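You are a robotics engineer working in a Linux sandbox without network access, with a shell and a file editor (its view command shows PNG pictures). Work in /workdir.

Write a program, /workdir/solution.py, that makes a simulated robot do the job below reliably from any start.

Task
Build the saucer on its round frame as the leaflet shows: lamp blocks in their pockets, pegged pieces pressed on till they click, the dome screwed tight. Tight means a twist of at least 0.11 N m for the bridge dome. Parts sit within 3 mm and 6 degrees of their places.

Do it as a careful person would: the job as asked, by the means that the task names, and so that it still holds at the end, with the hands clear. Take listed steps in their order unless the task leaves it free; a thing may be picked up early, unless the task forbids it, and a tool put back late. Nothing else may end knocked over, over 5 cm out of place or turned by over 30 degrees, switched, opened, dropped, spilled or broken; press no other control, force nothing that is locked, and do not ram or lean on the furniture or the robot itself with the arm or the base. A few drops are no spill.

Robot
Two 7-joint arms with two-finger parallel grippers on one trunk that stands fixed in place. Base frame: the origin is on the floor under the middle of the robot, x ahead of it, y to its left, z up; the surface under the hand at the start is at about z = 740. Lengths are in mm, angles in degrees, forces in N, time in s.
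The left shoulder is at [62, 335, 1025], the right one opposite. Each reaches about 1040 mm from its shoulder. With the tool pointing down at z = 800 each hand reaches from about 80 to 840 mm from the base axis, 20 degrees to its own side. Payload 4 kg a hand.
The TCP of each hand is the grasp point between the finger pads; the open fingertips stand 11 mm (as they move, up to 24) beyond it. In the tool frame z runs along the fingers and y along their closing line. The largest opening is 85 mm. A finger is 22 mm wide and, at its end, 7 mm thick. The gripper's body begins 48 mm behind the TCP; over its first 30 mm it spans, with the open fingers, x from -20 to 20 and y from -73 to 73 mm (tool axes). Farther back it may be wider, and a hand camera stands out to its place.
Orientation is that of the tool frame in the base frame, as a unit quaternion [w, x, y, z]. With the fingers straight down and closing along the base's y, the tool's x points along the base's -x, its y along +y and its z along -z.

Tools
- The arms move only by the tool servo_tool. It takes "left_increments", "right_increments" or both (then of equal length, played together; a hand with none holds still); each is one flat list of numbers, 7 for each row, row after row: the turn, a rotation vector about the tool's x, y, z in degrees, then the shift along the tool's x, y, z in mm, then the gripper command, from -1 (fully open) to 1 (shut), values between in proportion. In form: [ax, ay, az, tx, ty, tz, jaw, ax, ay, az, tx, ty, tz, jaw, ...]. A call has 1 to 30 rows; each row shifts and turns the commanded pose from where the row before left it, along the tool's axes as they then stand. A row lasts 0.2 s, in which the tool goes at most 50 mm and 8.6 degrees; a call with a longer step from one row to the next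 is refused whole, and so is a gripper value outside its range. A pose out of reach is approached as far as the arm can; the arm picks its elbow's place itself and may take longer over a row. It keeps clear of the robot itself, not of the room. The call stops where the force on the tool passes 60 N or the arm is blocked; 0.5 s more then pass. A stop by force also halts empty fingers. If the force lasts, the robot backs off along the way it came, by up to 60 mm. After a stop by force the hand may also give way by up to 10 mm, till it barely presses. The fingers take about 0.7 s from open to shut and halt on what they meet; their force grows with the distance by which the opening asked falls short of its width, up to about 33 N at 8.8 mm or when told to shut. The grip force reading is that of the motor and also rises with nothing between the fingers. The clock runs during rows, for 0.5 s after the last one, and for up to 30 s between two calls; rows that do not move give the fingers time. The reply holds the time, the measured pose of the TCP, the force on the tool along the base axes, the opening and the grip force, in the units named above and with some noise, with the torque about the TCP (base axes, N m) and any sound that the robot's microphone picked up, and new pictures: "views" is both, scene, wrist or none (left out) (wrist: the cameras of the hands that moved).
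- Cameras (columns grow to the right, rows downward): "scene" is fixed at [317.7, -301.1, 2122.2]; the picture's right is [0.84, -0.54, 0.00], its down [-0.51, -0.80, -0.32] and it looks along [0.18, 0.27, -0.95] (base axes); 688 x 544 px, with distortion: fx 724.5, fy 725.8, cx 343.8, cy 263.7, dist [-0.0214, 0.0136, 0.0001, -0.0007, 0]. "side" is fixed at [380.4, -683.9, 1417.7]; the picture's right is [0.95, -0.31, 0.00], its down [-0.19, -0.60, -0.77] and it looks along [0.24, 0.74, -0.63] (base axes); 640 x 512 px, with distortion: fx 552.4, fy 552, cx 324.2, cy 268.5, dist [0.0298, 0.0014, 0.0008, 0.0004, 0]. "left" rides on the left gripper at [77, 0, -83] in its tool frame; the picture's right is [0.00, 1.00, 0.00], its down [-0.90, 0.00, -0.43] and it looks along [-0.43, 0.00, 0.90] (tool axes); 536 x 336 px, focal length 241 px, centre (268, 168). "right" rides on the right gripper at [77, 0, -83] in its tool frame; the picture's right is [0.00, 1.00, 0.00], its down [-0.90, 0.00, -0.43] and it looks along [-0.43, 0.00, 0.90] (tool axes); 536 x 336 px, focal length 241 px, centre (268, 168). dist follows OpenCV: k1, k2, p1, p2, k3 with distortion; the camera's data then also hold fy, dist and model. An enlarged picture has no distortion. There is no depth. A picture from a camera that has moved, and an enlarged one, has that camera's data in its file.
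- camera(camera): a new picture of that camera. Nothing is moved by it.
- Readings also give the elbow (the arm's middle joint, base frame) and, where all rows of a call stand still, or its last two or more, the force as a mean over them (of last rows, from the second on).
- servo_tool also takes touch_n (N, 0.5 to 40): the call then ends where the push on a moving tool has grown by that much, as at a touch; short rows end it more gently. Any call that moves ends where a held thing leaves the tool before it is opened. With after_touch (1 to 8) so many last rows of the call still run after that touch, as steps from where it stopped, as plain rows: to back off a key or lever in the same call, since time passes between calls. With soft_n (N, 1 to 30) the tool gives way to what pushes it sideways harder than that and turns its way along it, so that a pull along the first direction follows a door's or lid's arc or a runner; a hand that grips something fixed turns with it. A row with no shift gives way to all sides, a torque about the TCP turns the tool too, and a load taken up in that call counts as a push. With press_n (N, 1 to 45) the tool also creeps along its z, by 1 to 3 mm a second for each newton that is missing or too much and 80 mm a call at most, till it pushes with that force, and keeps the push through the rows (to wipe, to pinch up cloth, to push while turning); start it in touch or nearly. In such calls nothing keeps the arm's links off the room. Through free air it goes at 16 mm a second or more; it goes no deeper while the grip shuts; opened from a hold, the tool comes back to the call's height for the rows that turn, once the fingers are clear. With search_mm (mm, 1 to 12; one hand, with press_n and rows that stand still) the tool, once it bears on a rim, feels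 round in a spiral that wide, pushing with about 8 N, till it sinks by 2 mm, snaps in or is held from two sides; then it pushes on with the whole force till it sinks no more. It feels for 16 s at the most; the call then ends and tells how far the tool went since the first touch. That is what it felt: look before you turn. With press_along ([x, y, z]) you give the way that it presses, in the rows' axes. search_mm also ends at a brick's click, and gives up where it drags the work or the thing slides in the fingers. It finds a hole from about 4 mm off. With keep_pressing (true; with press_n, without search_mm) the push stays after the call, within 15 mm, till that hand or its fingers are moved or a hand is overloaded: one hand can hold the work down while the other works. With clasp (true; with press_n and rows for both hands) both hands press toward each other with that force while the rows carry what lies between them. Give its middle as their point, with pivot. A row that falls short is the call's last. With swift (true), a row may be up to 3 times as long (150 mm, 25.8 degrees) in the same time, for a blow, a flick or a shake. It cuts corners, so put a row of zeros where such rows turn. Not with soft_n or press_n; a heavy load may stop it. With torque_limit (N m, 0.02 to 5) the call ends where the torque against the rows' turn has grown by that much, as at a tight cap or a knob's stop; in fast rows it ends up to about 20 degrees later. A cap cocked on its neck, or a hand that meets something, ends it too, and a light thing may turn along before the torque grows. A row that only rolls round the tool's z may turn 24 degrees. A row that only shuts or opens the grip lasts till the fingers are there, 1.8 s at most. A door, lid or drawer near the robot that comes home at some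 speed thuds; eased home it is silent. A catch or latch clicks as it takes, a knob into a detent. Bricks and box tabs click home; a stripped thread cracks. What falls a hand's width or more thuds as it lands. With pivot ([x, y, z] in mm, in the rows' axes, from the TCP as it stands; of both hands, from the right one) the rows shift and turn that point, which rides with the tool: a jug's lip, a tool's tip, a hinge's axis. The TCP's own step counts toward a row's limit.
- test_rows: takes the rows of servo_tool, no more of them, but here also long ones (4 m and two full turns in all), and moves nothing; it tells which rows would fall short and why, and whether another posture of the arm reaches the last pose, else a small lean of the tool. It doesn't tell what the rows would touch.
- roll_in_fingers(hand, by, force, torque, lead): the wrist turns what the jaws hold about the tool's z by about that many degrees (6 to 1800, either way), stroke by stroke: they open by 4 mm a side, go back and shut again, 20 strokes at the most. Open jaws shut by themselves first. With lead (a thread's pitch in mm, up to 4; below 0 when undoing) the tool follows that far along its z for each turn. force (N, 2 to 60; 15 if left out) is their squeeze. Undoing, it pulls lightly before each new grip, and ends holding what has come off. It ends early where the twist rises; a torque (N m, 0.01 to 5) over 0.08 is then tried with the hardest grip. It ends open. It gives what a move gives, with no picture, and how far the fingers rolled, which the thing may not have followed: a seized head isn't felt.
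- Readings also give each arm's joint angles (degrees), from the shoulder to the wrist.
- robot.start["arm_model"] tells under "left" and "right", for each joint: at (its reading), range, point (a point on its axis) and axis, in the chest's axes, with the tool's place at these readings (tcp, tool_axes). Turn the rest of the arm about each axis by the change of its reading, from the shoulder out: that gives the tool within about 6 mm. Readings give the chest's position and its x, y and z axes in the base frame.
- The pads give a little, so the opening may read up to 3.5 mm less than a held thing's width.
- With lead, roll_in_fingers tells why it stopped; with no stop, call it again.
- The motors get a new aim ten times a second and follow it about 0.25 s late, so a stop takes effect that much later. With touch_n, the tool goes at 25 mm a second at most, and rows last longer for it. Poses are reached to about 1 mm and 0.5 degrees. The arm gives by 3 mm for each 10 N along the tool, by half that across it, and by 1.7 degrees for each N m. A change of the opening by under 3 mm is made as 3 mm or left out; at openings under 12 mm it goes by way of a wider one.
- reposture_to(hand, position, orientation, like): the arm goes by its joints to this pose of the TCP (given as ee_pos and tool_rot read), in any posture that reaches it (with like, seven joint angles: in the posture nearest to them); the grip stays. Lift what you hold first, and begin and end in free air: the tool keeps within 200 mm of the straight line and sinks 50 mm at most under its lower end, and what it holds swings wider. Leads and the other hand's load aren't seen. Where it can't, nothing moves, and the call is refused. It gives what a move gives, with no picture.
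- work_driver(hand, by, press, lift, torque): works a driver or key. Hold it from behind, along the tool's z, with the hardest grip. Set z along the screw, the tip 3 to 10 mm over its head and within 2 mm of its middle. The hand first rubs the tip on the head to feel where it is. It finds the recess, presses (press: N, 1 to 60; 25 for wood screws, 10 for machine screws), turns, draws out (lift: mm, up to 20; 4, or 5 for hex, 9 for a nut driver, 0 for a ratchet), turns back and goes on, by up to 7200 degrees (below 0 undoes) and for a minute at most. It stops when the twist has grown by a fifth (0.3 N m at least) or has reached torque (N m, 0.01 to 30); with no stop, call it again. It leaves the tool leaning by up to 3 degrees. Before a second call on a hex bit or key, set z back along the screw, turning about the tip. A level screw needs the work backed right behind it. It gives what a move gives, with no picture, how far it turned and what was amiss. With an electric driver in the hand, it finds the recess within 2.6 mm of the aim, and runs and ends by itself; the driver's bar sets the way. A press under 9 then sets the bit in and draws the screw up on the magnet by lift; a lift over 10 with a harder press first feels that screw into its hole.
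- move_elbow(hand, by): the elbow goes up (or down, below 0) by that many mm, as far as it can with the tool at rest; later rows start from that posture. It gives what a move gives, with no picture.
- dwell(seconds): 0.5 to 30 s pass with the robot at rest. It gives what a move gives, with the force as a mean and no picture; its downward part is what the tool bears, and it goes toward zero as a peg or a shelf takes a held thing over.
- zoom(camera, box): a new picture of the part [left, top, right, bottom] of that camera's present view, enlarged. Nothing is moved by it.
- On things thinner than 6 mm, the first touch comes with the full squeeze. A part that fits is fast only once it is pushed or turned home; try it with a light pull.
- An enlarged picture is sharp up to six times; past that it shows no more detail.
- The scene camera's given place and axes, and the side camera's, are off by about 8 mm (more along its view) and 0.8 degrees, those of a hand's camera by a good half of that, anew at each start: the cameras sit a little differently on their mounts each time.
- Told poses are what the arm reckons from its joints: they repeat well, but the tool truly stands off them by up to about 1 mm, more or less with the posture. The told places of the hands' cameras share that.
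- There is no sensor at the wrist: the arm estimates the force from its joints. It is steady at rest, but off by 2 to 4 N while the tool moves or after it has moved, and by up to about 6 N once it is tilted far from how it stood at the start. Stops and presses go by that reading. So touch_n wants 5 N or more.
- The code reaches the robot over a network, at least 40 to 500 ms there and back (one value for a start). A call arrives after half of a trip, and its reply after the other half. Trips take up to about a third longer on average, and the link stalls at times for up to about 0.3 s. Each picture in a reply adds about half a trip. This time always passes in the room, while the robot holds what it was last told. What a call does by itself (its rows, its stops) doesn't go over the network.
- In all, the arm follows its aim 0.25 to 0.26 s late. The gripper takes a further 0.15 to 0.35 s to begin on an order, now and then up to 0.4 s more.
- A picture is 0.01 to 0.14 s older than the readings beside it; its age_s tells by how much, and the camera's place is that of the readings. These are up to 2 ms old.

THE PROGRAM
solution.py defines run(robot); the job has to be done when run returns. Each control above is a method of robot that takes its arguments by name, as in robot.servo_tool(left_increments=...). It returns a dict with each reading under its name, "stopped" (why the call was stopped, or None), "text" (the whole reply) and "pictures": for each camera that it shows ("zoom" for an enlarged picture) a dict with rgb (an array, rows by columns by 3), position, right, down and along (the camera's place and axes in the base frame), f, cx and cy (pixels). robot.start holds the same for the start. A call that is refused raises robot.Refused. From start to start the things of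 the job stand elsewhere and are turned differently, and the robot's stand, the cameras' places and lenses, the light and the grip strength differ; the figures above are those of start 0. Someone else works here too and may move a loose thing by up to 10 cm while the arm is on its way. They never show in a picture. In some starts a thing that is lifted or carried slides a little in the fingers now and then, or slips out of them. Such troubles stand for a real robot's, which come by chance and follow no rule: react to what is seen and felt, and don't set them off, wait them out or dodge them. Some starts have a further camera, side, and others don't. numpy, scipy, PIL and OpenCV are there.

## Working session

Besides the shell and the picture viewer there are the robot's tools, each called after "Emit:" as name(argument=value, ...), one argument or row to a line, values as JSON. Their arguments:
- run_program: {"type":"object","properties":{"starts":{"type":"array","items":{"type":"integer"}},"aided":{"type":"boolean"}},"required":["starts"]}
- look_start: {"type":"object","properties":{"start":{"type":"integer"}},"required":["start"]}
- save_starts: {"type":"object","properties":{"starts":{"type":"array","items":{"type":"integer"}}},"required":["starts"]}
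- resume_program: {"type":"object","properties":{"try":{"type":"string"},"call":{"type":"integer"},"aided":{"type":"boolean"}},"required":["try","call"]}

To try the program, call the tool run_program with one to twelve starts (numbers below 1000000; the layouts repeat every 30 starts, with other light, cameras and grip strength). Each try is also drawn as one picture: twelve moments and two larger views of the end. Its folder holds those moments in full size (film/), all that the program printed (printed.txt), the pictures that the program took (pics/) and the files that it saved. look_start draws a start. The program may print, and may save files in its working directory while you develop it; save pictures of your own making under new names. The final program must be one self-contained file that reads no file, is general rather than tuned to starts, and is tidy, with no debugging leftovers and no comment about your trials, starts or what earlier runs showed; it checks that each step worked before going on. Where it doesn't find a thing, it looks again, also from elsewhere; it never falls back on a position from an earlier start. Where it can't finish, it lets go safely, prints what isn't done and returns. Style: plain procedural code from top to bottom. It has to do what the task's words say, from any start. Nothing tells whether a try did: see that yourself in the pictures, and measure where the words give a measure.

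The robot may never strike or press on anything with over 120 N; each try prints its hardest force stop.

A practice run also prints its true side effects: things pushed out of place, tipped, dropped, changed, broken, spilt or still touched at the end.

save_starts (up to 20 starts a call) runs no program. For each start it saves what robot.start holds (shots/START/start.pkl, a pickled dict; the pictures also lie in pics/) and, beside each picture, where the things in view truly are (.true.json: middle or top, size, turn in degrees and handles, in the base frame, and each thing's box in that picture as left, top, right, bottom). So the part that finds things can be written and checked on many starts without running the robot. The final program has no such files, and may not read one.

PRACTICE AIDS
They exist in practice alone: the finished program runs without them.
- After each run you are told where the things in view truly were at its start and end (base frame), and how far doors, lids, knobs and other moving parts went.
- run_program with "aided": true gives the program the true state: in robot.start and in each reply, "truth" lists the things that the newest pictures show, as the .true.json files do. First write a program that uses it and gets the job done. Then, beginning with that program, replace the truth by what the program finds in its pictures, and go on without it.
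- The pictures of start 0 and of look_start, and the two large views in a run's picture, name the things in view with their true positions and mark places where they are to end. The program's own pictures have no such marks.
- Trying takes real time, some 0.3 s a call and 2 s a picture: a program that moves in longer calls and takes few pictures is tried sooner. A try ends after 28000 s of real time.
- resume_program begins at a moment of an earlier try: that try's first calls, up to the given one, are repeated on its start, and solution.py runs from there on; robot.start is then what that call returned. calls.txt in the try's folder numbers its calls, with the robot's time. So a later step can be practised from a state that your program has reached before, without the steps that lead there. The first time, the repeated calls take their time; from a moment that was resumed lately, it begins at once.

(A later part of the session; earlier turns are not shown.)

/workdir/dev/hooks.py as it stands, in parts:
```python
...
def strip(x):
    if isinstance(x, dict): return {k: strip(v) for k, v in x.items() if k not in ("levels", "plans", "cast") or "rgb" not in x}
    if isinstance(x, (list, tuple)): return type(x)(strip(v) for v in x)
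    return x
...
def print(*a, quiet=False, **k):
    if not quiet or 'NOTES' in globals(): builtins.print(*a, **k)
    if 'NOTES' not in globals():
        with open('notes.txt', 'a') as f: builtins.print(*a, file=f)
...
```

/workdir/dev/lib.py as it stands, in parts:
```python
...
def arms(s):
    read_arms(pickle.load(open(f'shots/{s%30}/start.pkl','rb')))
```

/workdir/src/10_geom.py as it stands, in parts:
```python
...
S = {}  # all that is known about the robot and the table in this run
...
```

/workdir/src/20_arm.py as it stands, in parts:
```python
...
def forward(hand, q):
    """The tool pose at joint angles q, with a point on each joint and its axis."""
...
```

View /workdir/v/a.png

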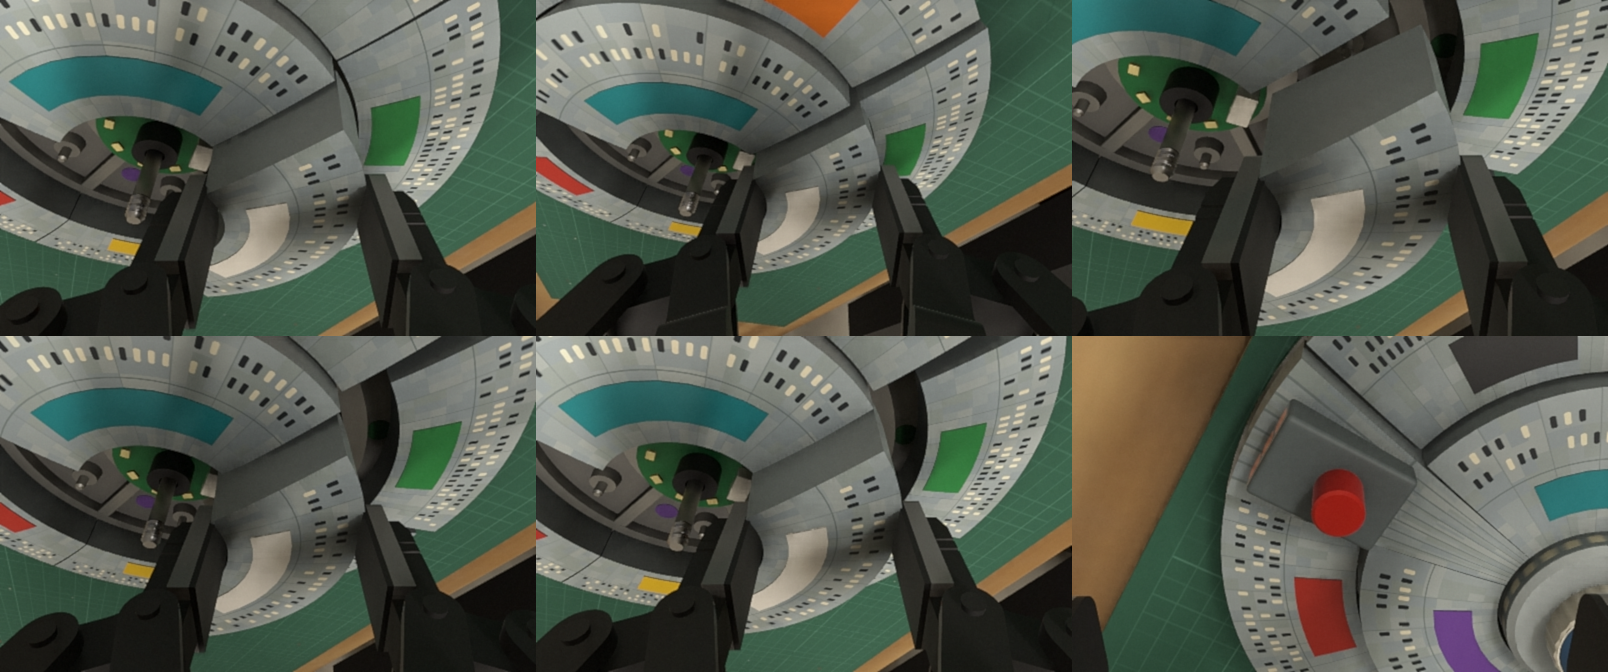

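```bash
cd /workdir && ls -t dev/*.py | head -60 | tr '\n' ' '; cat dev/only.py dev/x_screw.py; grep -l search_mm dev/*.py runs/*/solution.py | sed 's/_start.*//' | uniq | tr '\n' ' '; for r in 006 008 010 012 014 016; do f=$(ls runs/${r}_*/solution.py | head -1); echo $f; grep -n 'press_n' $f | cut -c1-170; done
```

```text
dev/mem.py dev/q1.py dev/bias.py dev/replay_held.py dev/t9.py dev/t8.py dev/t7.py dev/lib.py dev/hooks.py dev/ed.py dev/mets.py dev/t6.py dev/t5.py dev/t3.py dev/presses.py dev/t4.py dev/t2.py dev/t1.py dev/t26.py dev/t25.py dev/t24.py dev/x_screw.py dev/only.py dev/resume.py dev/t23.py dev/t22.py dev/t21.py dev/pf2.py dev/t20.py dev/t11.py dev/t10.py dev/pf.py dev/main_c.py dev/main_b.py dev/sh.py dev/main_a.py dev/m1.py dev/ortho.py dev/main_survey.py dev/f5.py dev/kin.py dev/f4.py dev/f3.py dev/f2.py dev/f1.py dev/fitlib.py dev/ba.py dev/tile.py dev/geo.py dev/base.py 
all_steps=steps
def steps():
    a=all_steps(); first=[x for n in FIRST for x in a if x[0]==n]
    return first+[x for x in a if x[0] not in FIRST]
def run(robot):
    begin(robot); survey()
    for name, seat in steps():
        if name not in FIRST: break
        checkpoint(name)
        if not install(name, seat): break
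    for hand in HANDS: park(hand)
    print("done", [name for name, _ in S["done"]])

FIRST=['tower','dome']
def screw(thing, low):
    hand = thing["hand"]; solid=solid_of(thing); seat=seat_of('dome')
    pose=tool(hand)@thing['held']
    def look():
        nonlocal pose
        view = picture_of(hand, apply(pose, solid["points"]), 35)
        p, met, _ = fit(solid, pose, [view], (2, 1, 0.5), (.3, .3, 3, 1, 1, 1), [(S["solids"]["frame"], S["frame"])])
        pose=p
        keep('screw',view,p)
        note('dome', met, off_seat('dome',seat,p))
    look()
    def roll(**k):
        r = call("roll_in_fingers", hand=hand, **k)
        note("roll", k, [l for l in r["text"].splitlines() if not l.startswith(("left", "right", "chest"))], tool(hand)[:3, 3] - low[:3, 3], gap(hand), force(hand), r[hand + "_wrist_torque"])
        look()
        return r
    for _ in range(8):
        if roll(by=320, force=20, torque=0.15, lead=1.0)['stopped']: break
    S["aim"][hand] = tool(hand)
    move(hand,[low],step=2,rest=2)
    for t in (.15,.2,.25,.3,.4,.5,.7,1.0):
        roll(by=90, force=20, torque=t, lead=1.0)
    S["aim"][hand] = tool(hand)
dev/main_b.py runs/013 runs/015 runs/016 runs/017 runs/018 runs/019 runs/020 runs/021 runs/006_start7/solution.py
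runs/008_start2/solution.py
runs/010_start18/solution.py
runs/012_start18/solution.py
1381:    rel('press',np.zeros(3),rest=6,press_n=30)
runs/014_start11/solution.py
runs/016_start4/solution.py
1803:    send(hand, still(5), press_n=newtons, search_mm=3, press_along=(-tool(hand)[2, :3]).tolist())
1941:    if reply['stopped'] and not ('touch_n' in arguments or 'press_n' in arguments): note('!! stopped', name, reply['stopped'])
```

```bash
cd /workdir && sed -n '/^4 lamp/,$p' runs/021_start17/notes.txt | cut -c1-200 | head -80; grep -n "missed" -B5 runs/021_start27/notes.txt | cut -c1-160
```

```text
4 lamp t 499.9 cpu 72
    inspect lamp left 0.91 [0.67, 0.63, 0.54, 0.52, 0.51, 0.51, 0.45, 0.42] [278.16, 82.23, 757.54] 2.12
    mat 0.48 [-0.45, -0.0, 0.01]
    sits 282.07 -1.85 83.78
    pregrasp right 0 25 2.13 0.93 [0.09, -1.88, -0.23]
    down None [-0.55, 1.7, 1.41] [-0.2, -0.1, 1.8]
    gap 8.8 9 [-0.3, 0.0, 2.0]
    held 8.8 0.73 [0.0, -0.02, 0.17] [-0.05, 0.59, -0.04]
    held 8.8 0.41 [0.02, 0.07, 0.05] [-0.01, -0.02, 0.04]
    frame 0.79 [0.66, -0.67, -0.92] 0.23
    align 2.29 20.6 0.4
    held 8.8 0.39 [0.05, -0.01, 0.08] [-0.02, 0.02, 0.05]
    frame 0.81 [-0.23, 0.13, 0.06] 0.21
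    align 0.22 7.45 0.27
    touch True [1.27, -0.01, 1.35] [1.3, 1.0, 3.1] [] 543.4
    end [1.27, -0.01, 1.35]
    frame 0.77 [0.14, 0.01, -0.06] 0.17
    placed 0.94
    sits 0.75 -0.38 0.24
5 lamp t 549.5 cpu 75
    inspect lamp right 0.76 [0.76, 0.54, 0.53, 0.46, 0.46, 0.44, 0.37, 0.37] [270.43, -272.33, 751.78] 37.94
    mat 0.59 [-0.4, -0.0, 0.02]
    sits 219.72 -6.64 86.54
    pregrasp left 0 25 36.94 0.84 [0.28, 0.55, -0.01]
    down None [-25.66, 34.63, 81.65] [0.7, 1.0, 2.0]
    gap 0.0 9 [0.7, 1.1, 2.0]
lamp: the fingers missed it
    inspect lamp right 0.85 [0.85, 0.55, 0.52, 0.51, 0.5, 0.39, 0.37, 0.37] [270.19, -272.43, 751.82] 37.13
    mat 0.71 [0.2, 0.0, 0.03]
    sits 219.91 -6.64 86.67
    pregrasp left 0 25 34.98 0.9 [1.08, 1.39, 0.19]
    down None [-22.16, 35.98, 81.7] [0.1, 0.6, 2.3]
    gap 0.0 9 [0.6, 0.5, 2.3]
lamp: the fingers missed it
    !! stopped servo_tool stopped in row 5 (right hand): the arm was blocked (upper arm on the other arm); the commanded pose is now the measured one
lamp: the arm was stopped on its way
    inspect lamp right 0.86 [0.69, 0.68, 0.6, 0.6, 0.6, 0.6, 0.59, 0.55] [269.51, -272.91, 750.13] 36.75
    mat 0.94 [0.07, 0.0, -0.0]
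    sits 220.67 -8.35 86.92
    pregrasp left 0 25 34.84 0.46 [0.1, 0.79, -0.03]
lamp: it is no longer where it was
    frame 0.78 [469.05, -41.17, 748.61] 0.15
    found yellow panel 0.93 [322.49, 321.24, 758.41] 1.11
    found blue panel 0.94 [630.78, 299.82, 748.29] 4.72
    found red panel 0.84 [435.27, 170.76, 754.67] 1.57
    found orange panel 0.8 [565.36, 157.61, 754.92] 0.87
    found green panel 0.92 [434.56, 312.04, 756.79] 2.06
    found teal hull 0.88 [474.43, -271.13, 765.77] 2.01
    found purple hull 0.86 [593.83, -287.07, 760.59] 2.07
    found black panel 0.89 [336.63, 171.06, 754.98] 1.35
    found white hull 0.9 [340.0, -255.75, 766.17] 5.95
    found tower 0.79 [495.08, -391.64, 776.93] 1.63
    inspect board right 0.81 [0.81, 0.81, 0.81, 0.81, 0.81, 0.8, 0.69, 0.67] [356.68, -446.93, 758.76] 0.36
    mat 0.94 [-0.21, -0.68, 0.03]
    found board 0.44 [356.71, -446.93, 758.77] 0.43
    inspect dome right 0.81 [0.8, 0.8, 0.76, 0.74, 0.73, 0.73, 0.54, 0.51] [640.49, -433.84, 745.64] 0.52
    found dome 0.65 [640.48, -433.85, 745.63] 0.0
    found beacon 0.79 [608.58, -196.64, 745.53] 3.21
    found wedge 0.82 [501.55, -489.14, 763.41] 6.09
    inspect lamp right 0.81 [0.81, 0.46, 0.46, 0.45, 0.44, 0.41, 0.34, 0.29] [270.13, -272.53, 751.86] 37.4
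    mat 0.76 [-0.08, -0.0, -0.01]
    found lamp 0.75 [270.12, -272.53, 751.87] 37.36
    inspect lamp right 0.84 [0.84, 0.54, 0.51, 0.48, 0.48, 0.47, 0.36, 0.33] [270.31, -272.35, 751.96] 37.19
    mat 0.7 [0.21, 0.0, 0.04]
    sits 219.43 -6.03 86.63
    pregrasp left 6 25 35.59 0.82 [-0.08, 0.5, -0.03]
    down None [-22.09, 32.29, 74.89] [0.7, 0.0, 2.4]
    gap 0.0 9 [0.5, 0.1, 2.4]
lamp: the fingers missed it
    inspect lamp right 0.84 [0.84, 0.59, 0.54, 0.5, 0.47, 0.42, 0.38, 0.35] [270.3, -272.53, 751.83] 37.27
    mat 0.72 [0.08, 0.0, 0.03]
    sits 219.58 -6.17 86.74
    pregrasp left 6 25 35.15 0.9 [1.1, 1.45, 0.21]
    down None [-23.18, 32.79, 75.57] [0.5, 0.5, 2.5]
    gap 0.0 9 [0.4, 0.7, 2.6]
lamp: the fingers missed it
    !! stopped servo_tool stopped in row 4 (right hand): the arm was blocked (upper arm on the other arm); the commanded pose is now the measured one
lamp: the arm was stopped on its way
    inspect lamp right 0.86 [0.72, 0.7, 0.65, 0.63, 0.52, 0.51, 0.49, 0.47] [268.46, -273.42, 748.03] 36.61
    mat 0.96 [-0.02, -0.0, 0.0]
42-    inspect lamp right 0.92 [0.92, 0.91, 0.64, 0.64, 0.54, 0.54, 0.48, 0.47] [304.49, 1.25, 755.06] 0.24
43-    sits 186.65 -3.49 81.99
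44-    pregrasp left 0 25 0.16 0.92 [0.19, -0.61, 0.13]
45-    down None [-0.87, -0.11, 2.63] [0.8, 0.5, 5.3]
46-    gap 0.0 9 [0.2, 0.0, 2.3]
47:lamp: the fingers missed it
```

View /workdir/runs/021_start17/film.png

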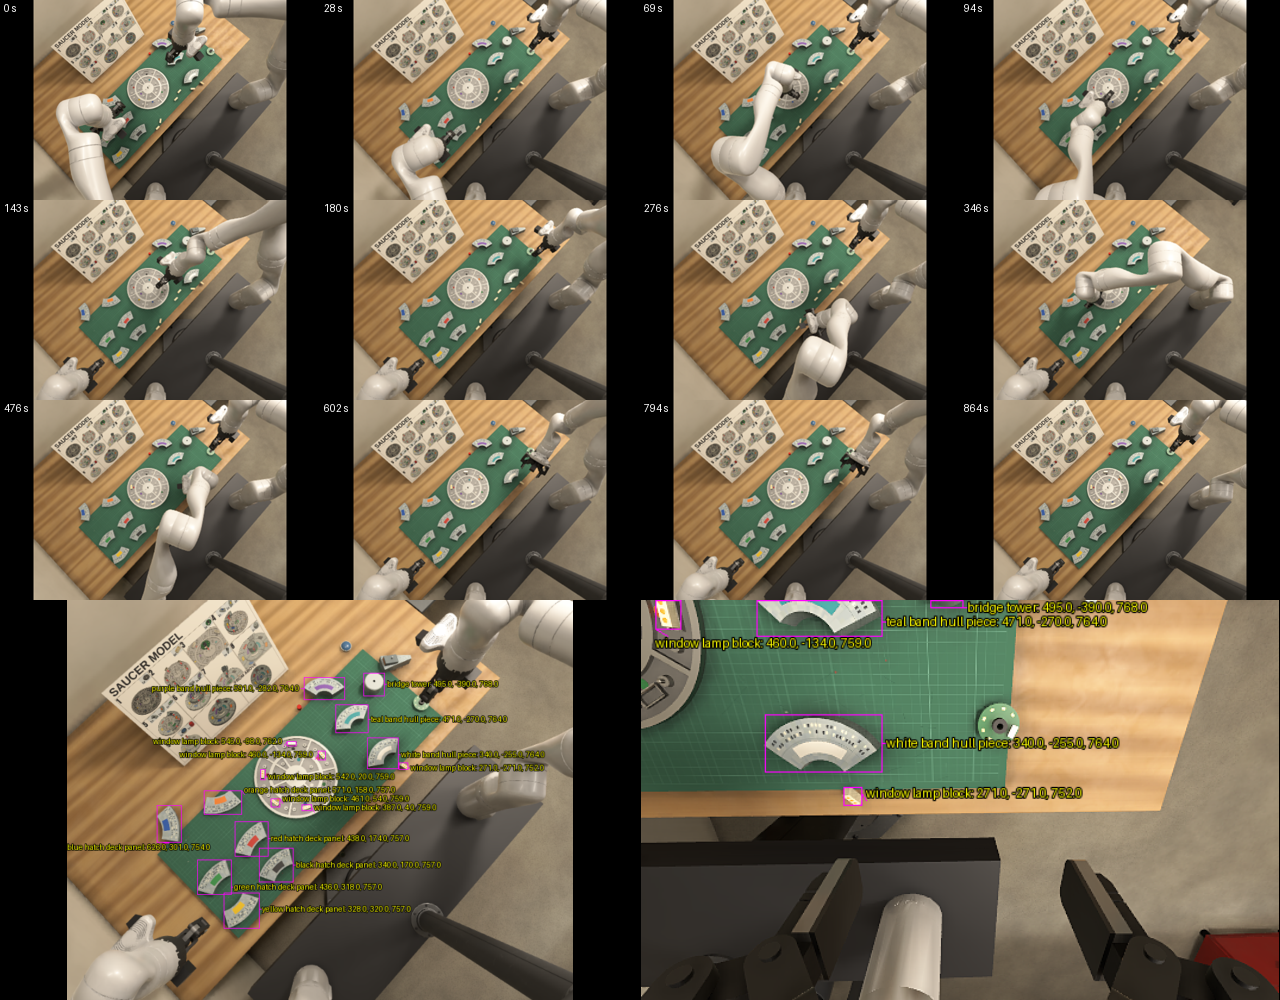

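```bash
cd /workdir && sed -n '/^3 lamp/,/^4 lamp/p' runs/021_start17/notes.txt | cut -c1-160; cat > dev/q1.py <<'E'
exec(open('lib.py').read())
import re
out=[]
for run in sorted(glob.glob('runs/02[01]_start*')):
    s=int(run.split('start')[1]); arms(s); seen=set()
    for l in open(run+'/elbows.txt'):
        L=[eval(x) for x in re.findall(r'\[.*?\]',l)]
        for hand,q in (('left',L[2]),('right',L[3])):
            key=(hand,tuple(np.round(np.array(q)/4)))
            if key in seen: continue
            seen.add(key)
            T,p,a=forward(hand,np.array(q))
            out.append((min(p[5:,0]),s,hand,float(l.split()[0]),p[5].round().tolist(),p[6].round().tolist(),T[:3,3].round().tolist()))
out.sort(key=lambda o:o[0])
last=set()
for o in out[:400]:
    if (o[1],o[2],int(o[3]/30)) not in last and len(last)<26: print(*o[1:]); last.add((o[1],o[2],int(o[3]/30)))
print(S['arms']['left']['point'],S['arms']['left']['hand_length'])
E
cd dev && OMP_NUM_THREADS=1 python q1.py
```

```text
3 lamp t 439.1 cpu 69
    inspect lamp right 0.87 [0.87, 0.87, 0.51, 0.5, 0.38, 0.37, 0.35, 0.33] [284.98, -210.23, 755.86] 5.08
    mat 0.76 [0.47, 0.0, 0.02]
    sits 278.7 -3.59 7.21
    pregrasp left 0 25 5.3 0.9 [-0.54, 0.22, 0.03]
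    down None [-1.57, 0.9, -0.39] [-1.8, 0.8, 1.1]
    gap 9.2 9 [-1.1, 0.3, 2.1]
    held 9.2 0.82 [-0.56, -0.33, -0.62] [-0.2, 0.07, -0.13]
    held 9.2 0.8 [-0.12, 0.03, -0.06] [0.02, -0.14, 0.06]
    frame 0.85 [-0.22, -0.42, 0.0] 0.19
    align 2.66 22.03 0.3
    held 9.2 0.72 [-3.97, -0.03, 4.18] [-0.04, 0.48, -0.1]
    frame 0.79 [0.13, 0.04, -0.04] 0.18
    align 4.14 3.9 0.53
    held 9.2 0.74 [0.0, 0.02, 0.1] [-0.01, -0.12, -0.06]
    frame 0.79 [0.14, -0.12, 0.08] 0.17
    align 0.04 8.22 0.43
    touch False [0.22, -0.3, -0.2] [-0.7, -0.4, 4.0] [] 493.3
    end [0.22, -0.3, -0.2]
    frame 0.9 [-0.21, 0.18, -0.1] 0.17
    placed 0.62
    sits 0.47 0.07 1.45
4 lamp t 499.9 cpu 72
3 left 456.6 [19.0, 48.0, 1040.0] [168.0, 48.0, 964.0] [295.0, 47.0, 899.0]
3 left 447.5 [28.0, 44.0, 917.0] [179.0, 45.0, 846.0] [308.0, 45.0, 785.0]
3 right 556.9 [37.0, 212.0, 934.0] [166.0, 137.0, 858.0] [275.0, 74.0, 793.0]
17 left 833.8 [43.0, -235.0, 1106.0] [144.0, -231.0, 973.0] [230.0, -227.0, 860.0]
26 left 402.9 [46.0, 29.0, 1081.0] [174.0, 104.0, 1004.0] [283.0, 167.0, 939.0]
17 left 580.8 [46.0, -230.0, 1100.0] [146.0, -233.0, 966.0] [231.0, -236.0, 852.0]
17 left 643.1 [50.0, -240.0, 1101.0] [147.0, -236.0, 965.0] [230.0, -233.0, 849.0]
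17 left 841.7 [54.0, -251.0, 1118.0] [152.0, -241.0, 983.0] [236.0, -233.0, 868.0]
17 left 621.6 [58.0, -244.0, 1108.0] [154.0, -238.0, 970.0] [235.0, -234.0, 854.0]
10 right 572.9 [59.0, -26.0, 976.0] [200.0, -25.0, 885.0] [319.0, -23.0, 808.0]
17 left 772.7 [60.0, -240.0, 1102.0] [157.0, -238.0, 965.0] [239.0, -236.0, 850.0]
26 left 340.4 [67.0, 53.0, 1071.0] [155.0, 52.0, 929.0] [231.0, 51.0, 809.0]
3 right 414.2 [70.0, 2.0, 1097.0] [142.0, 0.0, 946.0] [203.0, -1.0, 817.0]
3 left 180.1 [70.0, -0.0, 1096.0] [142.0, -1.0, 945.0] [204.0, -1.0, 817.0]
26 left 195.9 [75.0, 50.0, 1098.0] [146.0, 50.0, 947.0] [207.0, 50.0, 818.0]
3 left 244.6 [76.0, 65.0, 1219.0] [149.0, 65.0, 1068.0] [211.0, 65.0, 940.0]
3 left 171.4 [78.0, 66.0, 1097.0] [150.0, 65.0, 946.0] [212.0, 65.0, 818.0]
6 right 572.7 [80.0, -18.0, 1082.0] [228.0, -19.0, 1005.0] [354.0, -19.0, 939.0]
6 right 564.2 [81.0, -24.0, 1077.0] [230.0, -24.0, 1002.0] [357.0, -23.0, 938.0]
27 left 353.8 [82.0, 49.0, 1099.0] [155.0, 49.0, 948.0] [216.0, 49.0, 820.0]
27 right 190.7 [84.0, 49.0, 1099.0] [156.0, 48.0, 948.0] [217.0, 48.0, 819.0]
6 left 459.2 [85.0, -189.0, 932.0] [214.0, -114.0, 857.0] [324.0, -51.0, 793.0]
10 left 715.5 [85.0, 1.0, 931.0] [215.0, 75.0, 855.0] [324.0, 138.0, 791.0]
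28 right 543.9 [87.0, -72.0, 1082.0] [215.0, 4.0, 1005.0] [324.0, 68.0, 941.0]
24 right 569.9 [88.0, -67.0, 936.0] [217.0, 6.0, 859.0] [326.0, 69.0, 793.0]
24 right 571.5 [88.0, -69.0, 1085.0] [217.0, 5.0, 1007.0] [326.0, 67.0, 942.0]
[[  60.   330.  -128.4]
 [  60.1  335.4    0. ]
 [  97.2  341.   207.1]
 [ 131.7  334.5  414.6]
 [ 317.5  244.9  383.8]
 [ 413.1  202.2  367.8]
 [ 413.   202.   200.4]] 309.50012924068386
```

```bash
cd /workdir && python - <<'E'
import glob,re,numpy as np
for f in sorted(glob.glob('runs/02[01]*/notes.txt')):
    name=None; prev=''; L=[l.strip() for l in open(f)]
    for i,l in enumerate(L):
        m=re.match(r'\d+ (.*) t \d',l)
        if m: name=m.group(1)
        if l.startswith('held') and 'beacon' not in name:
            d,r=[np.array(eval(x)) for x in re.findall(r'\[.*?\]',l)]
            before=L[i-1].split()[0]
            if (np.linalg.norm(d)>1.8 or np.linalg.norm(r)>3.5) and before not in ('follows','!!'):
                nxt=next((x for x in L[i:] if x.startswith(('placed','lowered'))),'')[:12]
                print(f[5:8],f.split('start')[1].split('/')[0],name,l.split()[2],d.round(1),r.round(0),'after',before,nxt)
E
```

```text
020 10 lamp 0.62 [-2.8 -0.1  3. ] [-0.  7.  0.] after gap lowered None
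020 10 yellow panel 0.9 [-7.2  0.2 -0.8] [-0. -1. -4.] after held placed 0.93
020 12 yellow panel 0.85 [-4.  -0.1 -1.1] [ 0. -0.  2.] after held placed 0.94
020 22 white hull 0.93 [ 2.1 -0.1  0. ] [-0. -0. -3.] after held lowered None
020 22 white hull 0.91 [ 0.8 -0.2 -0.6] [ 1.  5. -0.] after align lowered None
020 22 white hull 0.91 [ 1.1 -0.1 -1. ] [2. 8. 0.] after held lowered None
020 22 white hull 0.9 [-2.5 -0.1  1.3] [ 0. -0.  4.] after held placed 0.93
020 23 lamp 0.73 [-2.  -0.1  2.4] [ 0. -6. -0.] after gap lowered None
020 23 lamp 0.64 [-1.6 -0.1  3.1] [-0.  1. -0.] after gap lowered None
020 23 blue panel 0.94 [-0.1 -0.  -0.4] [-1.  6. -0.] after align lowered stop
020 26 white hull 0.91 [-2.2 -0.1  0. ] [ 0. -0.  3.] after held placed 0.93
020 3 orange panel 0.94 [-3.8 -0.1 -0.4] [1. 0. 2.] after held placed 0.95
020 6 blue panel 0.95 [-3.9 -0.   0. ] [ 0. -0.  2.] after held placed 0.97
020 7 purple hull 0.91 [-2.3  0.1 -0.1] [-0. -0. -3.] after held placed 0.92
021 17 lamp 0.72 [-4.  -0.   4.2] [-0.  0. -0.] after align placed 0.62
021 18 board 0.74 [-0.6  0.2  2.4] [-1.  1. -0.] after gap placed 0.81
021 18 white hull 0.71 [-1.4 -0.3 -0. ] [-1. -9.  1.] after align lowered stop
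021 18 wedge 0.69 [-0.8 -0.2 -2.1] [ 0. -1.  0.] after held placed 0.81
021 18 wedge 0.75 [-0.3  0.3  3.4] [ 0. -0. -0.] after align placed 0.81
021 19 orange panel 0.93 [1.8 0.1 0.9] [ 2. -3. -1.] after held placed 0.95
021 21 red panel 0.94 [-3.7  0.1 -0.3] [-0. -0. -2.] after held lowered None
021 25 lamp 0.54 [ 8.6 -0.2 -0.8] [-0. 27. -0.] after gap lowered None
021 25 lamp 0.88 [-1.2 -0.   2.8] [-0. -2.  0.] after gap lowered None
021 25 board 0.7 [-0.1 -0.1 -0.2] [ 0.  1. 12.] after held placed 0.88
021 25 red panel 0.81 [-2.7  0.  -0.5] [ 0.  0. -1.] after held placed 0.88
021 25 black panel 0.92 [-4.4 -0.1 -0.2] [1. 0. 3.] after held placed 0.89
021 25 orange panel 0.89 [ 3.5 -0.1  0.2] [ 1. -0. -2.] after held placed 0.92
021 25 wedge 0.72 [0.3 0.1 2.2] [-0.  0. -0.] after held placed 0.77
021 27 wedge 0.75 [ 1.4 -0.2 -1.2] [-1. -1. -0.] after held placed 0.87
021 28 blue panel 0.91 [-0.   0.1 -0.6] [-1.  6. -0.] after align lowered stop
021 29 lamp 0.54 [-0.3  0.   1.1] [ 0.  9. -0.] after gap lowered None
021 29 board 0.68 [-0.2  0.1 -0.1] [ 0. -1.  7.] after held placed 0.8
021 29 purple hull 0.9 [-2.8 -0.2  0.7] [ 0. -0.  4.] after gap placed 0.9
```

```bash
cd /workdir && wc -l src/*.py && cat mk.sh && cat src/10_geom.py src/20_arm.py src/30_move.py
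```

```text
   117 src/10_geom.py
   116 src/20_arm.py
   163 src/30_move.py
    56 src/40_cam.py
   255 src/50_shapes.py
    31 src/55_gripper.py
   148 src/60_fit.py
   270 src/65_search.py
   327 src/70_survey.py
   266 src/75_plan.py
   202 src/80_handle.py
   232 src/85_build.py
  2183 total
#!/bin/bash
cd /workdir
if [ "$1" = final ]; then cat src/*.py | grep -v '# dev$' > solution.py; else cat src/*.py dev/hooks.py $@ > solution.py; fi
python3 -c "import ast;ast.parse(open('solution.py').read())" && wc -l solution.py
"""Builds the saucer model on its frame, in the order of the leaflet.

Every part is found and measured with the hand cameras by fitting its edges.  Poses are 4 x 4
matrices in the base frame; lengths are in mm, angles in degrees.
"""
import functools
import itertools

import cv2
import numpy as np
from scipy import ndimage
from scipy.spatial import cKDTree
from scipy.spatial.transform import Rotation

HANDS = ("left", "right")
UP = np.array([0.0, 0.0, 1.0])
S = {}  # all that is known about the robot and the table in this run


class Failed(Exception):
    """A step that did not work."""


def attempt(step, *arguments):
    """Takes a step and tells whether it worked.  If not, it prints why."""
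    try:
        step(*arguments)
    except Failed as trouble:
        print(trouble)
        return False
    return True


# ---------------------------------------------------------------- poses

def unit(v):
    return np.asarray(v, float) / max(np.linalg.norm(v), 1e-9)


def turn(vector):
    """The pose that turns by a rotation vector."""
    T = np.eye(4)
    T[:3, :3] = cv2.Rodrigues(np.radians(np.asarray(vector, float)))[0]
    return T


def yaw(angle):
    return turn([0, 0, angle])


def shift(x, y=None, z=None):
    T = np.eye(4)
    T[:3, 3] = x if y is None else (x, y, z)
    return T


def inv(T):
    I = np.eye(4)
    I[:3, :3] = T[:3, :3].T
    I[:3, 3] = -T[:3, :3].T @ T[:3, 3]
    return I


def apply(T, points):
    return np.asarray(points, float) @ T[:3, :3].T + T[:3, 3]


def placed(T, position):
    """The orientation of T at another position."""
    T = T.copy()
    T[:3, 3] = position
    return T


def about(point, vector):
    """The motion that turns by a rotation vector about a point."""
    return shift(point) @ turn(vector) @ shift(-np.asarray(point, float))


def rotvec(T):
    return Rotation.from_matrix(T[:3, :3]).as_rotvec(degrees=True)


def angle_between(a, b):
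    return np.degrees(np.arctan2(np.linalg.norm(np.cross(a, b)), np.dot(a, b)))


def tilt(T):
    """How far the z axis of a pose leans from the vertical."""
    return angle_between(T[:3, 2], UP)


def heading(v):
    return np.degrees(np.arctan2(v[1], v[0]))


def wrap(angle, period=360):
    return (angle + period / 2) % period - period / 2


def polar(r, angle, z=0.0):
    r, angle, z = np.broadcast_arrays(r, np.radians(angle), z)
    return np.stack([r * np.cos(angle), r * np.sin(angle), z], -1).astype(float)


def blend(A, B, share):
    """The pose that lies a share of the way from A to B."""
    return placed(A @ turn(share * rotvec(inv(A) @ B)), A[:3, 3] + share * (B[:3, 3] - A[:3, 3]))


def distance(A, B):
    """How far apart two poses are, in mm and in degrees."""
    return np.linalg.norm(A[:3, 3] - B[:3, 3]), np.linalg.norm(rotvec(inv(A) @ B))


DOWN = turn([0, 180, 0])  # fingers down, camera towards the robot


# ---------------------------------------------------------------- arm model

LEAN = 6  # how far the elbows are kept leaning outwards


def joints(hand):
    return np.array(S["reply"][hand + "_joint angles"], float)


def forward(hand, q):
    """The tool pose at joint angles q, with a point on each joint and its axis."""
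    model = S["arms"][hand]
    T, points, axes = S["chest"], [], []
    for point, axis, angle in zip(model["point"], model["axis"], q - model["at"]):
        points.append(T[:3, :3] @ point + T[:3, 3])
        axes.append(T[:3, :3] @ axis)
        step = turn(axis * angle)
        step[:3, 3] = point - step[:3, :3] @ point
        T = T @ step
    return T @ model["tool"], np.array(points), np.array(axes)


def elbow_lean(hand, q):
    """How far the elbow leans outwards from the top of its circle."""
    points = forward(hand, q)[1]
    along = unit(points[5] - points[1])
    top = unit(UP - along * along[2])
    out = np.cross(top, along) * (1 if hand == "left" else -1)
    return np.degrees(np.arctan2((points[3] - points[1]) @ out, (points[3] - points[1]) @ top))


def joint_step(hand, q, goal, lean=None):
    """One least-squares step of the joints towards a pose, and the miss before it."""
    T, points, axes = forward(hand, q)
    error = np.r_[(goal[:3, 3] - T[:3, 3]) / 1000, np.radians(rotvec(goal @ inv(T)))]
    J = np.r_[np.cross(axes, (T[:3, 3] - points) / 1000).T, axes.T]
    step = np.degrees(J.T @ np.linalg.solve(J @ J.T + 1e-5 * np.eye(6), error))
    if lean is not None:
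        free = np.linalg.svd(J)[2][-1]
        now = elbow_lean(hand, q)
        rate = elbow_lean(hand, q + free) - now
        step = step + free * np.clip((lean - now) * rate / (rate ** 2 + 0.02), -15, 15)
    return q + step * min(1, 25 / max(np.abs(step).max(), 1e-9)), np.linalg.norm(error)


def joint_room(hand, q):
    """The smallest distance of a joint from the end of its range."""
    low, high = S["arms"][hand]["range"].T
    return min((q - low).min(), (high - q).min(), q[3] - 8)


def within_reach(hand, T, spare=0):
    arm = S["arms"][hand]
    span = np.linalg.norm(T[..., :3, 3] - arm["hand_length"] * T[..., :3, 2] - arm["shoulder"], axis=-1)
    return (265 < span) & (span < arm["length"] - 5 - spare)


def posture(hand, T):
    """Joint angles with the elbow up that put the tool at T, or None."""
    if not within_reach(hand, T):
        return None
    arm = S["arms"][hand]
    wrist = T[:3, 3] - arm["hand_length"] * T[:3, 2]
    q = np.array([0.0, 35, 0, 75, 0, 65, 0])
    side = forward(hand, q)[2][0, 2]
    q[0] = side * heading(wrist - arm["shoulder"])
    now, _, axes = forward(hand, q)
    q[6] = rotvec(T @ inv(now)) @ axes[6]
    for _ in range(25):
        before = q
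        q, miss = joint_step(hand, q, T, LEAN)
        if miss < 1e-3 and np.abs(q - before).max() < 0.5:
            q[6] = wrap(q[6])
            return q
    return None


def follow(hand, q, poses, lean=LEAN):
    """The joint angles after the tool has gone through the poses, and the least room on the way.

    Without a lean, the elbow wanders as it does when the arm is left to itself.
    """
    room, start = joint_room(hand, q), forward(hand, q)[0]
    for goal in poses:
        mm, degrees = distance(start, goal)
        count = int(max(mm / 60, degrees / 20)) + 1
        for share in np.arange(1, count + 1) / count:
            T = blend(start, goal, share)
            if not within_reach(hand, T):
                return q, -90.0
            for _ in range(4):
                q, miss = joint_step(hand, q, T, lean)
                if miss < 0.01:
                    break
            room = min(room, joint_room(hand, q))
        start = goal
    return q, room


def read_arms(start):
    S["chest"] = shift(start["chest position"])
    S["chest"][:3, :3] = np.array(start["chest axes"]).T
    S["arms"] = {}
    for hand in HANDS:
        told = start["arm_model"][hand]
        arm = {key: np.array(told[key], float) for key in ("at", "range", "point")}
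        arm["axis"] = np.array([unit(axis) for axis in told["axis"]])
        arm["tool"] = shift(told["tcp"])
        arm["tool"][:3, :3] = Rotation.from_matrix(np.array(told["tool_axes"]).T).as_matrix()
        shoulder, elbow, wrist = arm["point"][[1, 3, 5]]
        arm["shoulder"] = apply(S["chest"], shoulder)
        arm["length"] = np.linalg.norm(elbow - shoulder) + np.linalg.norm(wrist - elbow)
        arm["hand_length"] = np.linalg.norm(told["tcp"] - wrist)
        S["arms"][hand] = arm


# ---------------------------------------------------------------- moving

def tool(hand):
    """The measured pose of a hand's TCP."""
    w, x, y, z = S["reply"][hand + "_tool_rot"]
    T = shift(S["reply"][hand + "_ee_pos"])
    T[:3, :3] = Rotation.from_quat([x, y, z, w]).as_matrix()
    return T


def gap(hand):
    return S["reply"][hand + "_finger_gap"]


def force(hand):
    return np.array(S["reply"][hand + "_ft_force"], float)


def call(name, **arguments):
    """Runs a control of the robot and keeps its readings."""
    try:
        reply = getattr(S["robot"], name)(**arguments)
    except S["robot"].Refused as refusal:
        raise Failed(f"{name} was refused: {refusal}")
    S["reply"] = {**S["reply"], **reply}
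    S["heard"] += [line for line in reply["text"].splitlines() if line.startswith("heard")]
    log(name, arguments, reply)  # dev
    return reply


def send(hand, rows, **options):
    """Plays rows of (turn, shift) with the present opening.  Returns the last reply."""
    jaw = float(np.clip(1 - S["opening"][hand] / 42.5, -1, 1))
    for first in range(0, len(rows), 30):
        flat = [float(v) for row in rows[first:first + 30] for v in (*row, jaw)]
        reply = call("servo_tool", **{hand + "_increments": flat}, views="none", **options)
        if reply["stopped"]:
            break
    return reply


def still(count):
    return [np.zeros(6)] * count


def move(hand, poses, step=45.0, rest=0, opening=None, **options):
    """Takes the tool straight through the poses.  Tells whether it got to the last one."""
    if opening is not None:
        S["opening"][hand] = opening
    rows, start = [], S["aim"][hand]
    for goal in poses:
        mm, degrees = distance(start, goal)
        if mm < 0.01 and degrees < 0.01:
            continue
        count = int(max(mm / step, degrees / min(8.0, step / 3))) + 1
        stops = [blend(start, goal, i / count) for i in range(count + 1)]
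        rows += [np.r_[rotvec(D), D[:3, 3]] for D in (inv(a) @ b for a, b in zip(stops, stops[1:]))]
        start = goal
    reply = send(hand, rows + still(rest) or still(1), **options)
    mm, degrees = distance(tool(hand), start)
    arrived = not reply["stopped"] and mm < 4 and degrees < 2
    S["aim"][hand] = start if arrived else tool(hand)
    return arrived


def routes(start, goal):
    """The two ways round from one tool pose to another, each as a list of poses."""
    lean_a, lean_b = (turn(unit(np.cross(-UP, T[:3, 2])) * angle_between(-UP, T[:3, 2])) for T in (start, goal))
    from_yaw, to_yaw = (heading((inv(L) @ T)[:3, 0]) for L, T in ((lean_a, start), (lean_b, goal)))
    short = wrap(to_yaw - from_yaw)
    for angle in (short, short - np.copysign(360, short)):
        count = int(abs(angle) / 60) + 1
        yield [placed(blend(lean_a, lean_b, s) @ yaw(s * angle) @ inv(lean_a) @ start,
                      start[:3, 3] + s * (goal[:3, 3] - start[:3, 3]))
               for s in np.arange(1, count + 1) / count]


def best_route(hand, q, start, goal):
    """The route that keeps the joints in their ranges: its poses, the last joint angles, the room."""
    best = None
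    for poses in routes(start, goal):
        end, room = follow(hand, q, poses)
        if best is None or room > best[2] + 1:
            best = poses, end, room
        if room > 12:
            break
    return best


def raise_elbow(hand):
    """Brings the elbow back towards the top of its circle where it has wandered off."""
    points, lean = forward(hand, joints(hand))[1], elbow_lean(hand, joints(hand))
    along = unit(points[5] - points[1])
    radius = np.linalg.norm(np.cross(points[3] - points[1], along)) * np.hypot(*along[:2])
    rise = radius * (np.cos(np.radians(LEAN)) - np.cos(np.radians(lean)))
    if abs(lean) > 18 and rise > 4:
        call("move_elbow", hand=hand, by=float(rise))


def swing(hand, poses, rest=0, **options):
    """Takes the tool through many poses, in stretches between which the elbow is brought back up."""
    while poses:
        raise_elbow(hand)
        q, count = joints(hand), 0
        while count < len(poses) and (count < 4 or count > len(poses) - 3 or abs(elbow_lean(hand, q)) < 26):
            q = follow(hand, q, poses[count:count + 1], None)[0]
            count += 1
        stretch, poses = poses[:count], poses[count:]
        if not move(hand, stretch, rest=0 if poses else rest, **options) and S["reply"]["stopped"]:
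            raise Failed("the arm was stopped on its way")


def over_things(poses, points):
    """A path in short steps, each raised till some points that ride with the tool pass over all that is known."""
    path = poses[:1]
    for start, goal in zip(poses, poses[1:]):
        mm, degrees = distance(start, goal)
        count = int(max(mm / 22, degrees / 7.5)) + 1
        path += [blend(start, goal, (i + 1) / count) for i in range(count)]
    known, ground = obstacles(), np.full((400, 400), S["table"])
    np.maximum.at(ground, tuple(np.clip(known[:, :2].T // 5 + [[0], [200]], 0, 399).astype(int)), known[:, 2])
    ground = ndimage.maximum_filter(ground, 7)
    heights = []
    for T in path:
        x, y, z = apply(T, points).T
        under = ground[tuple(np.clip([x // 5, y // 5 + 200], 0, 399).astype(int))]
        heights.append(T[2, 3] + max((under + 12 - z).max(), 0))
    return [placed(T, [*T[:2, 3], z]) for T, z in zip(path, ndimage.maximum_filter1d(heights, 3))]


def travel(hand, goal, height=0.0, load=(), **options):
    """Goes to a pose through free air, no lower than a height.  The load is points of a thing in the hand."""
    start = S["aim"][hand]
    lifted = [placed(T, [*T[:2, 3], max(T[2, 3], height)]) for T in (start, goal)]
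    q = follow(hand, joints(hand), lifted[:1])[0]
    poses, _, room = best_route(hand, q, *lifted)
    if room < 2 and posture(hand, lifted[1]) is not None and reposture(hand, goal):
        poses, lifted[0] = lifted[1:], S["aim"][hand]
    opening = max(gap(hand), options.get("opening", 0))
    poses = over_things(lifted[:1] + poses, np.concatenate([hand_points(opening), np.reshape(load, (-1, 3))]))
    swing(hand, poses + [goal], **options)


def reposture(hand, goal):
    """Swings the arm by its joints to its usual posture, well above a pose."""
    here = S["aim"][hand]
    move(hand, [placed(here, [*here[:2, 3], max(here[2, 3], S["table"] + 200)])])
    above = placed(goal, [*goal[:2, 3], max(goal[2, 3], S["table"] + 200)])
    for _ in range(8):
        q = posture(hand, above)
        if q is not None:
            x, y, z, w = Rotation.from_matrix(above[:3, :3]).as_quat()
            try:
                call("reposture_to", hand=hand, position=above[:3, 3].tolist(),
                     orientation=[float(w), float(x), float(y), float(z)], like=np.clip(q, -174, 174).tolist())
            except Failed:
                return False
            S["aim"][hand] = tool(hand)
            return True
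        above = shift(-15 * unit(above[:3, 3] - S["arms"][hand]["shoulder"])) @ above
    return False
```

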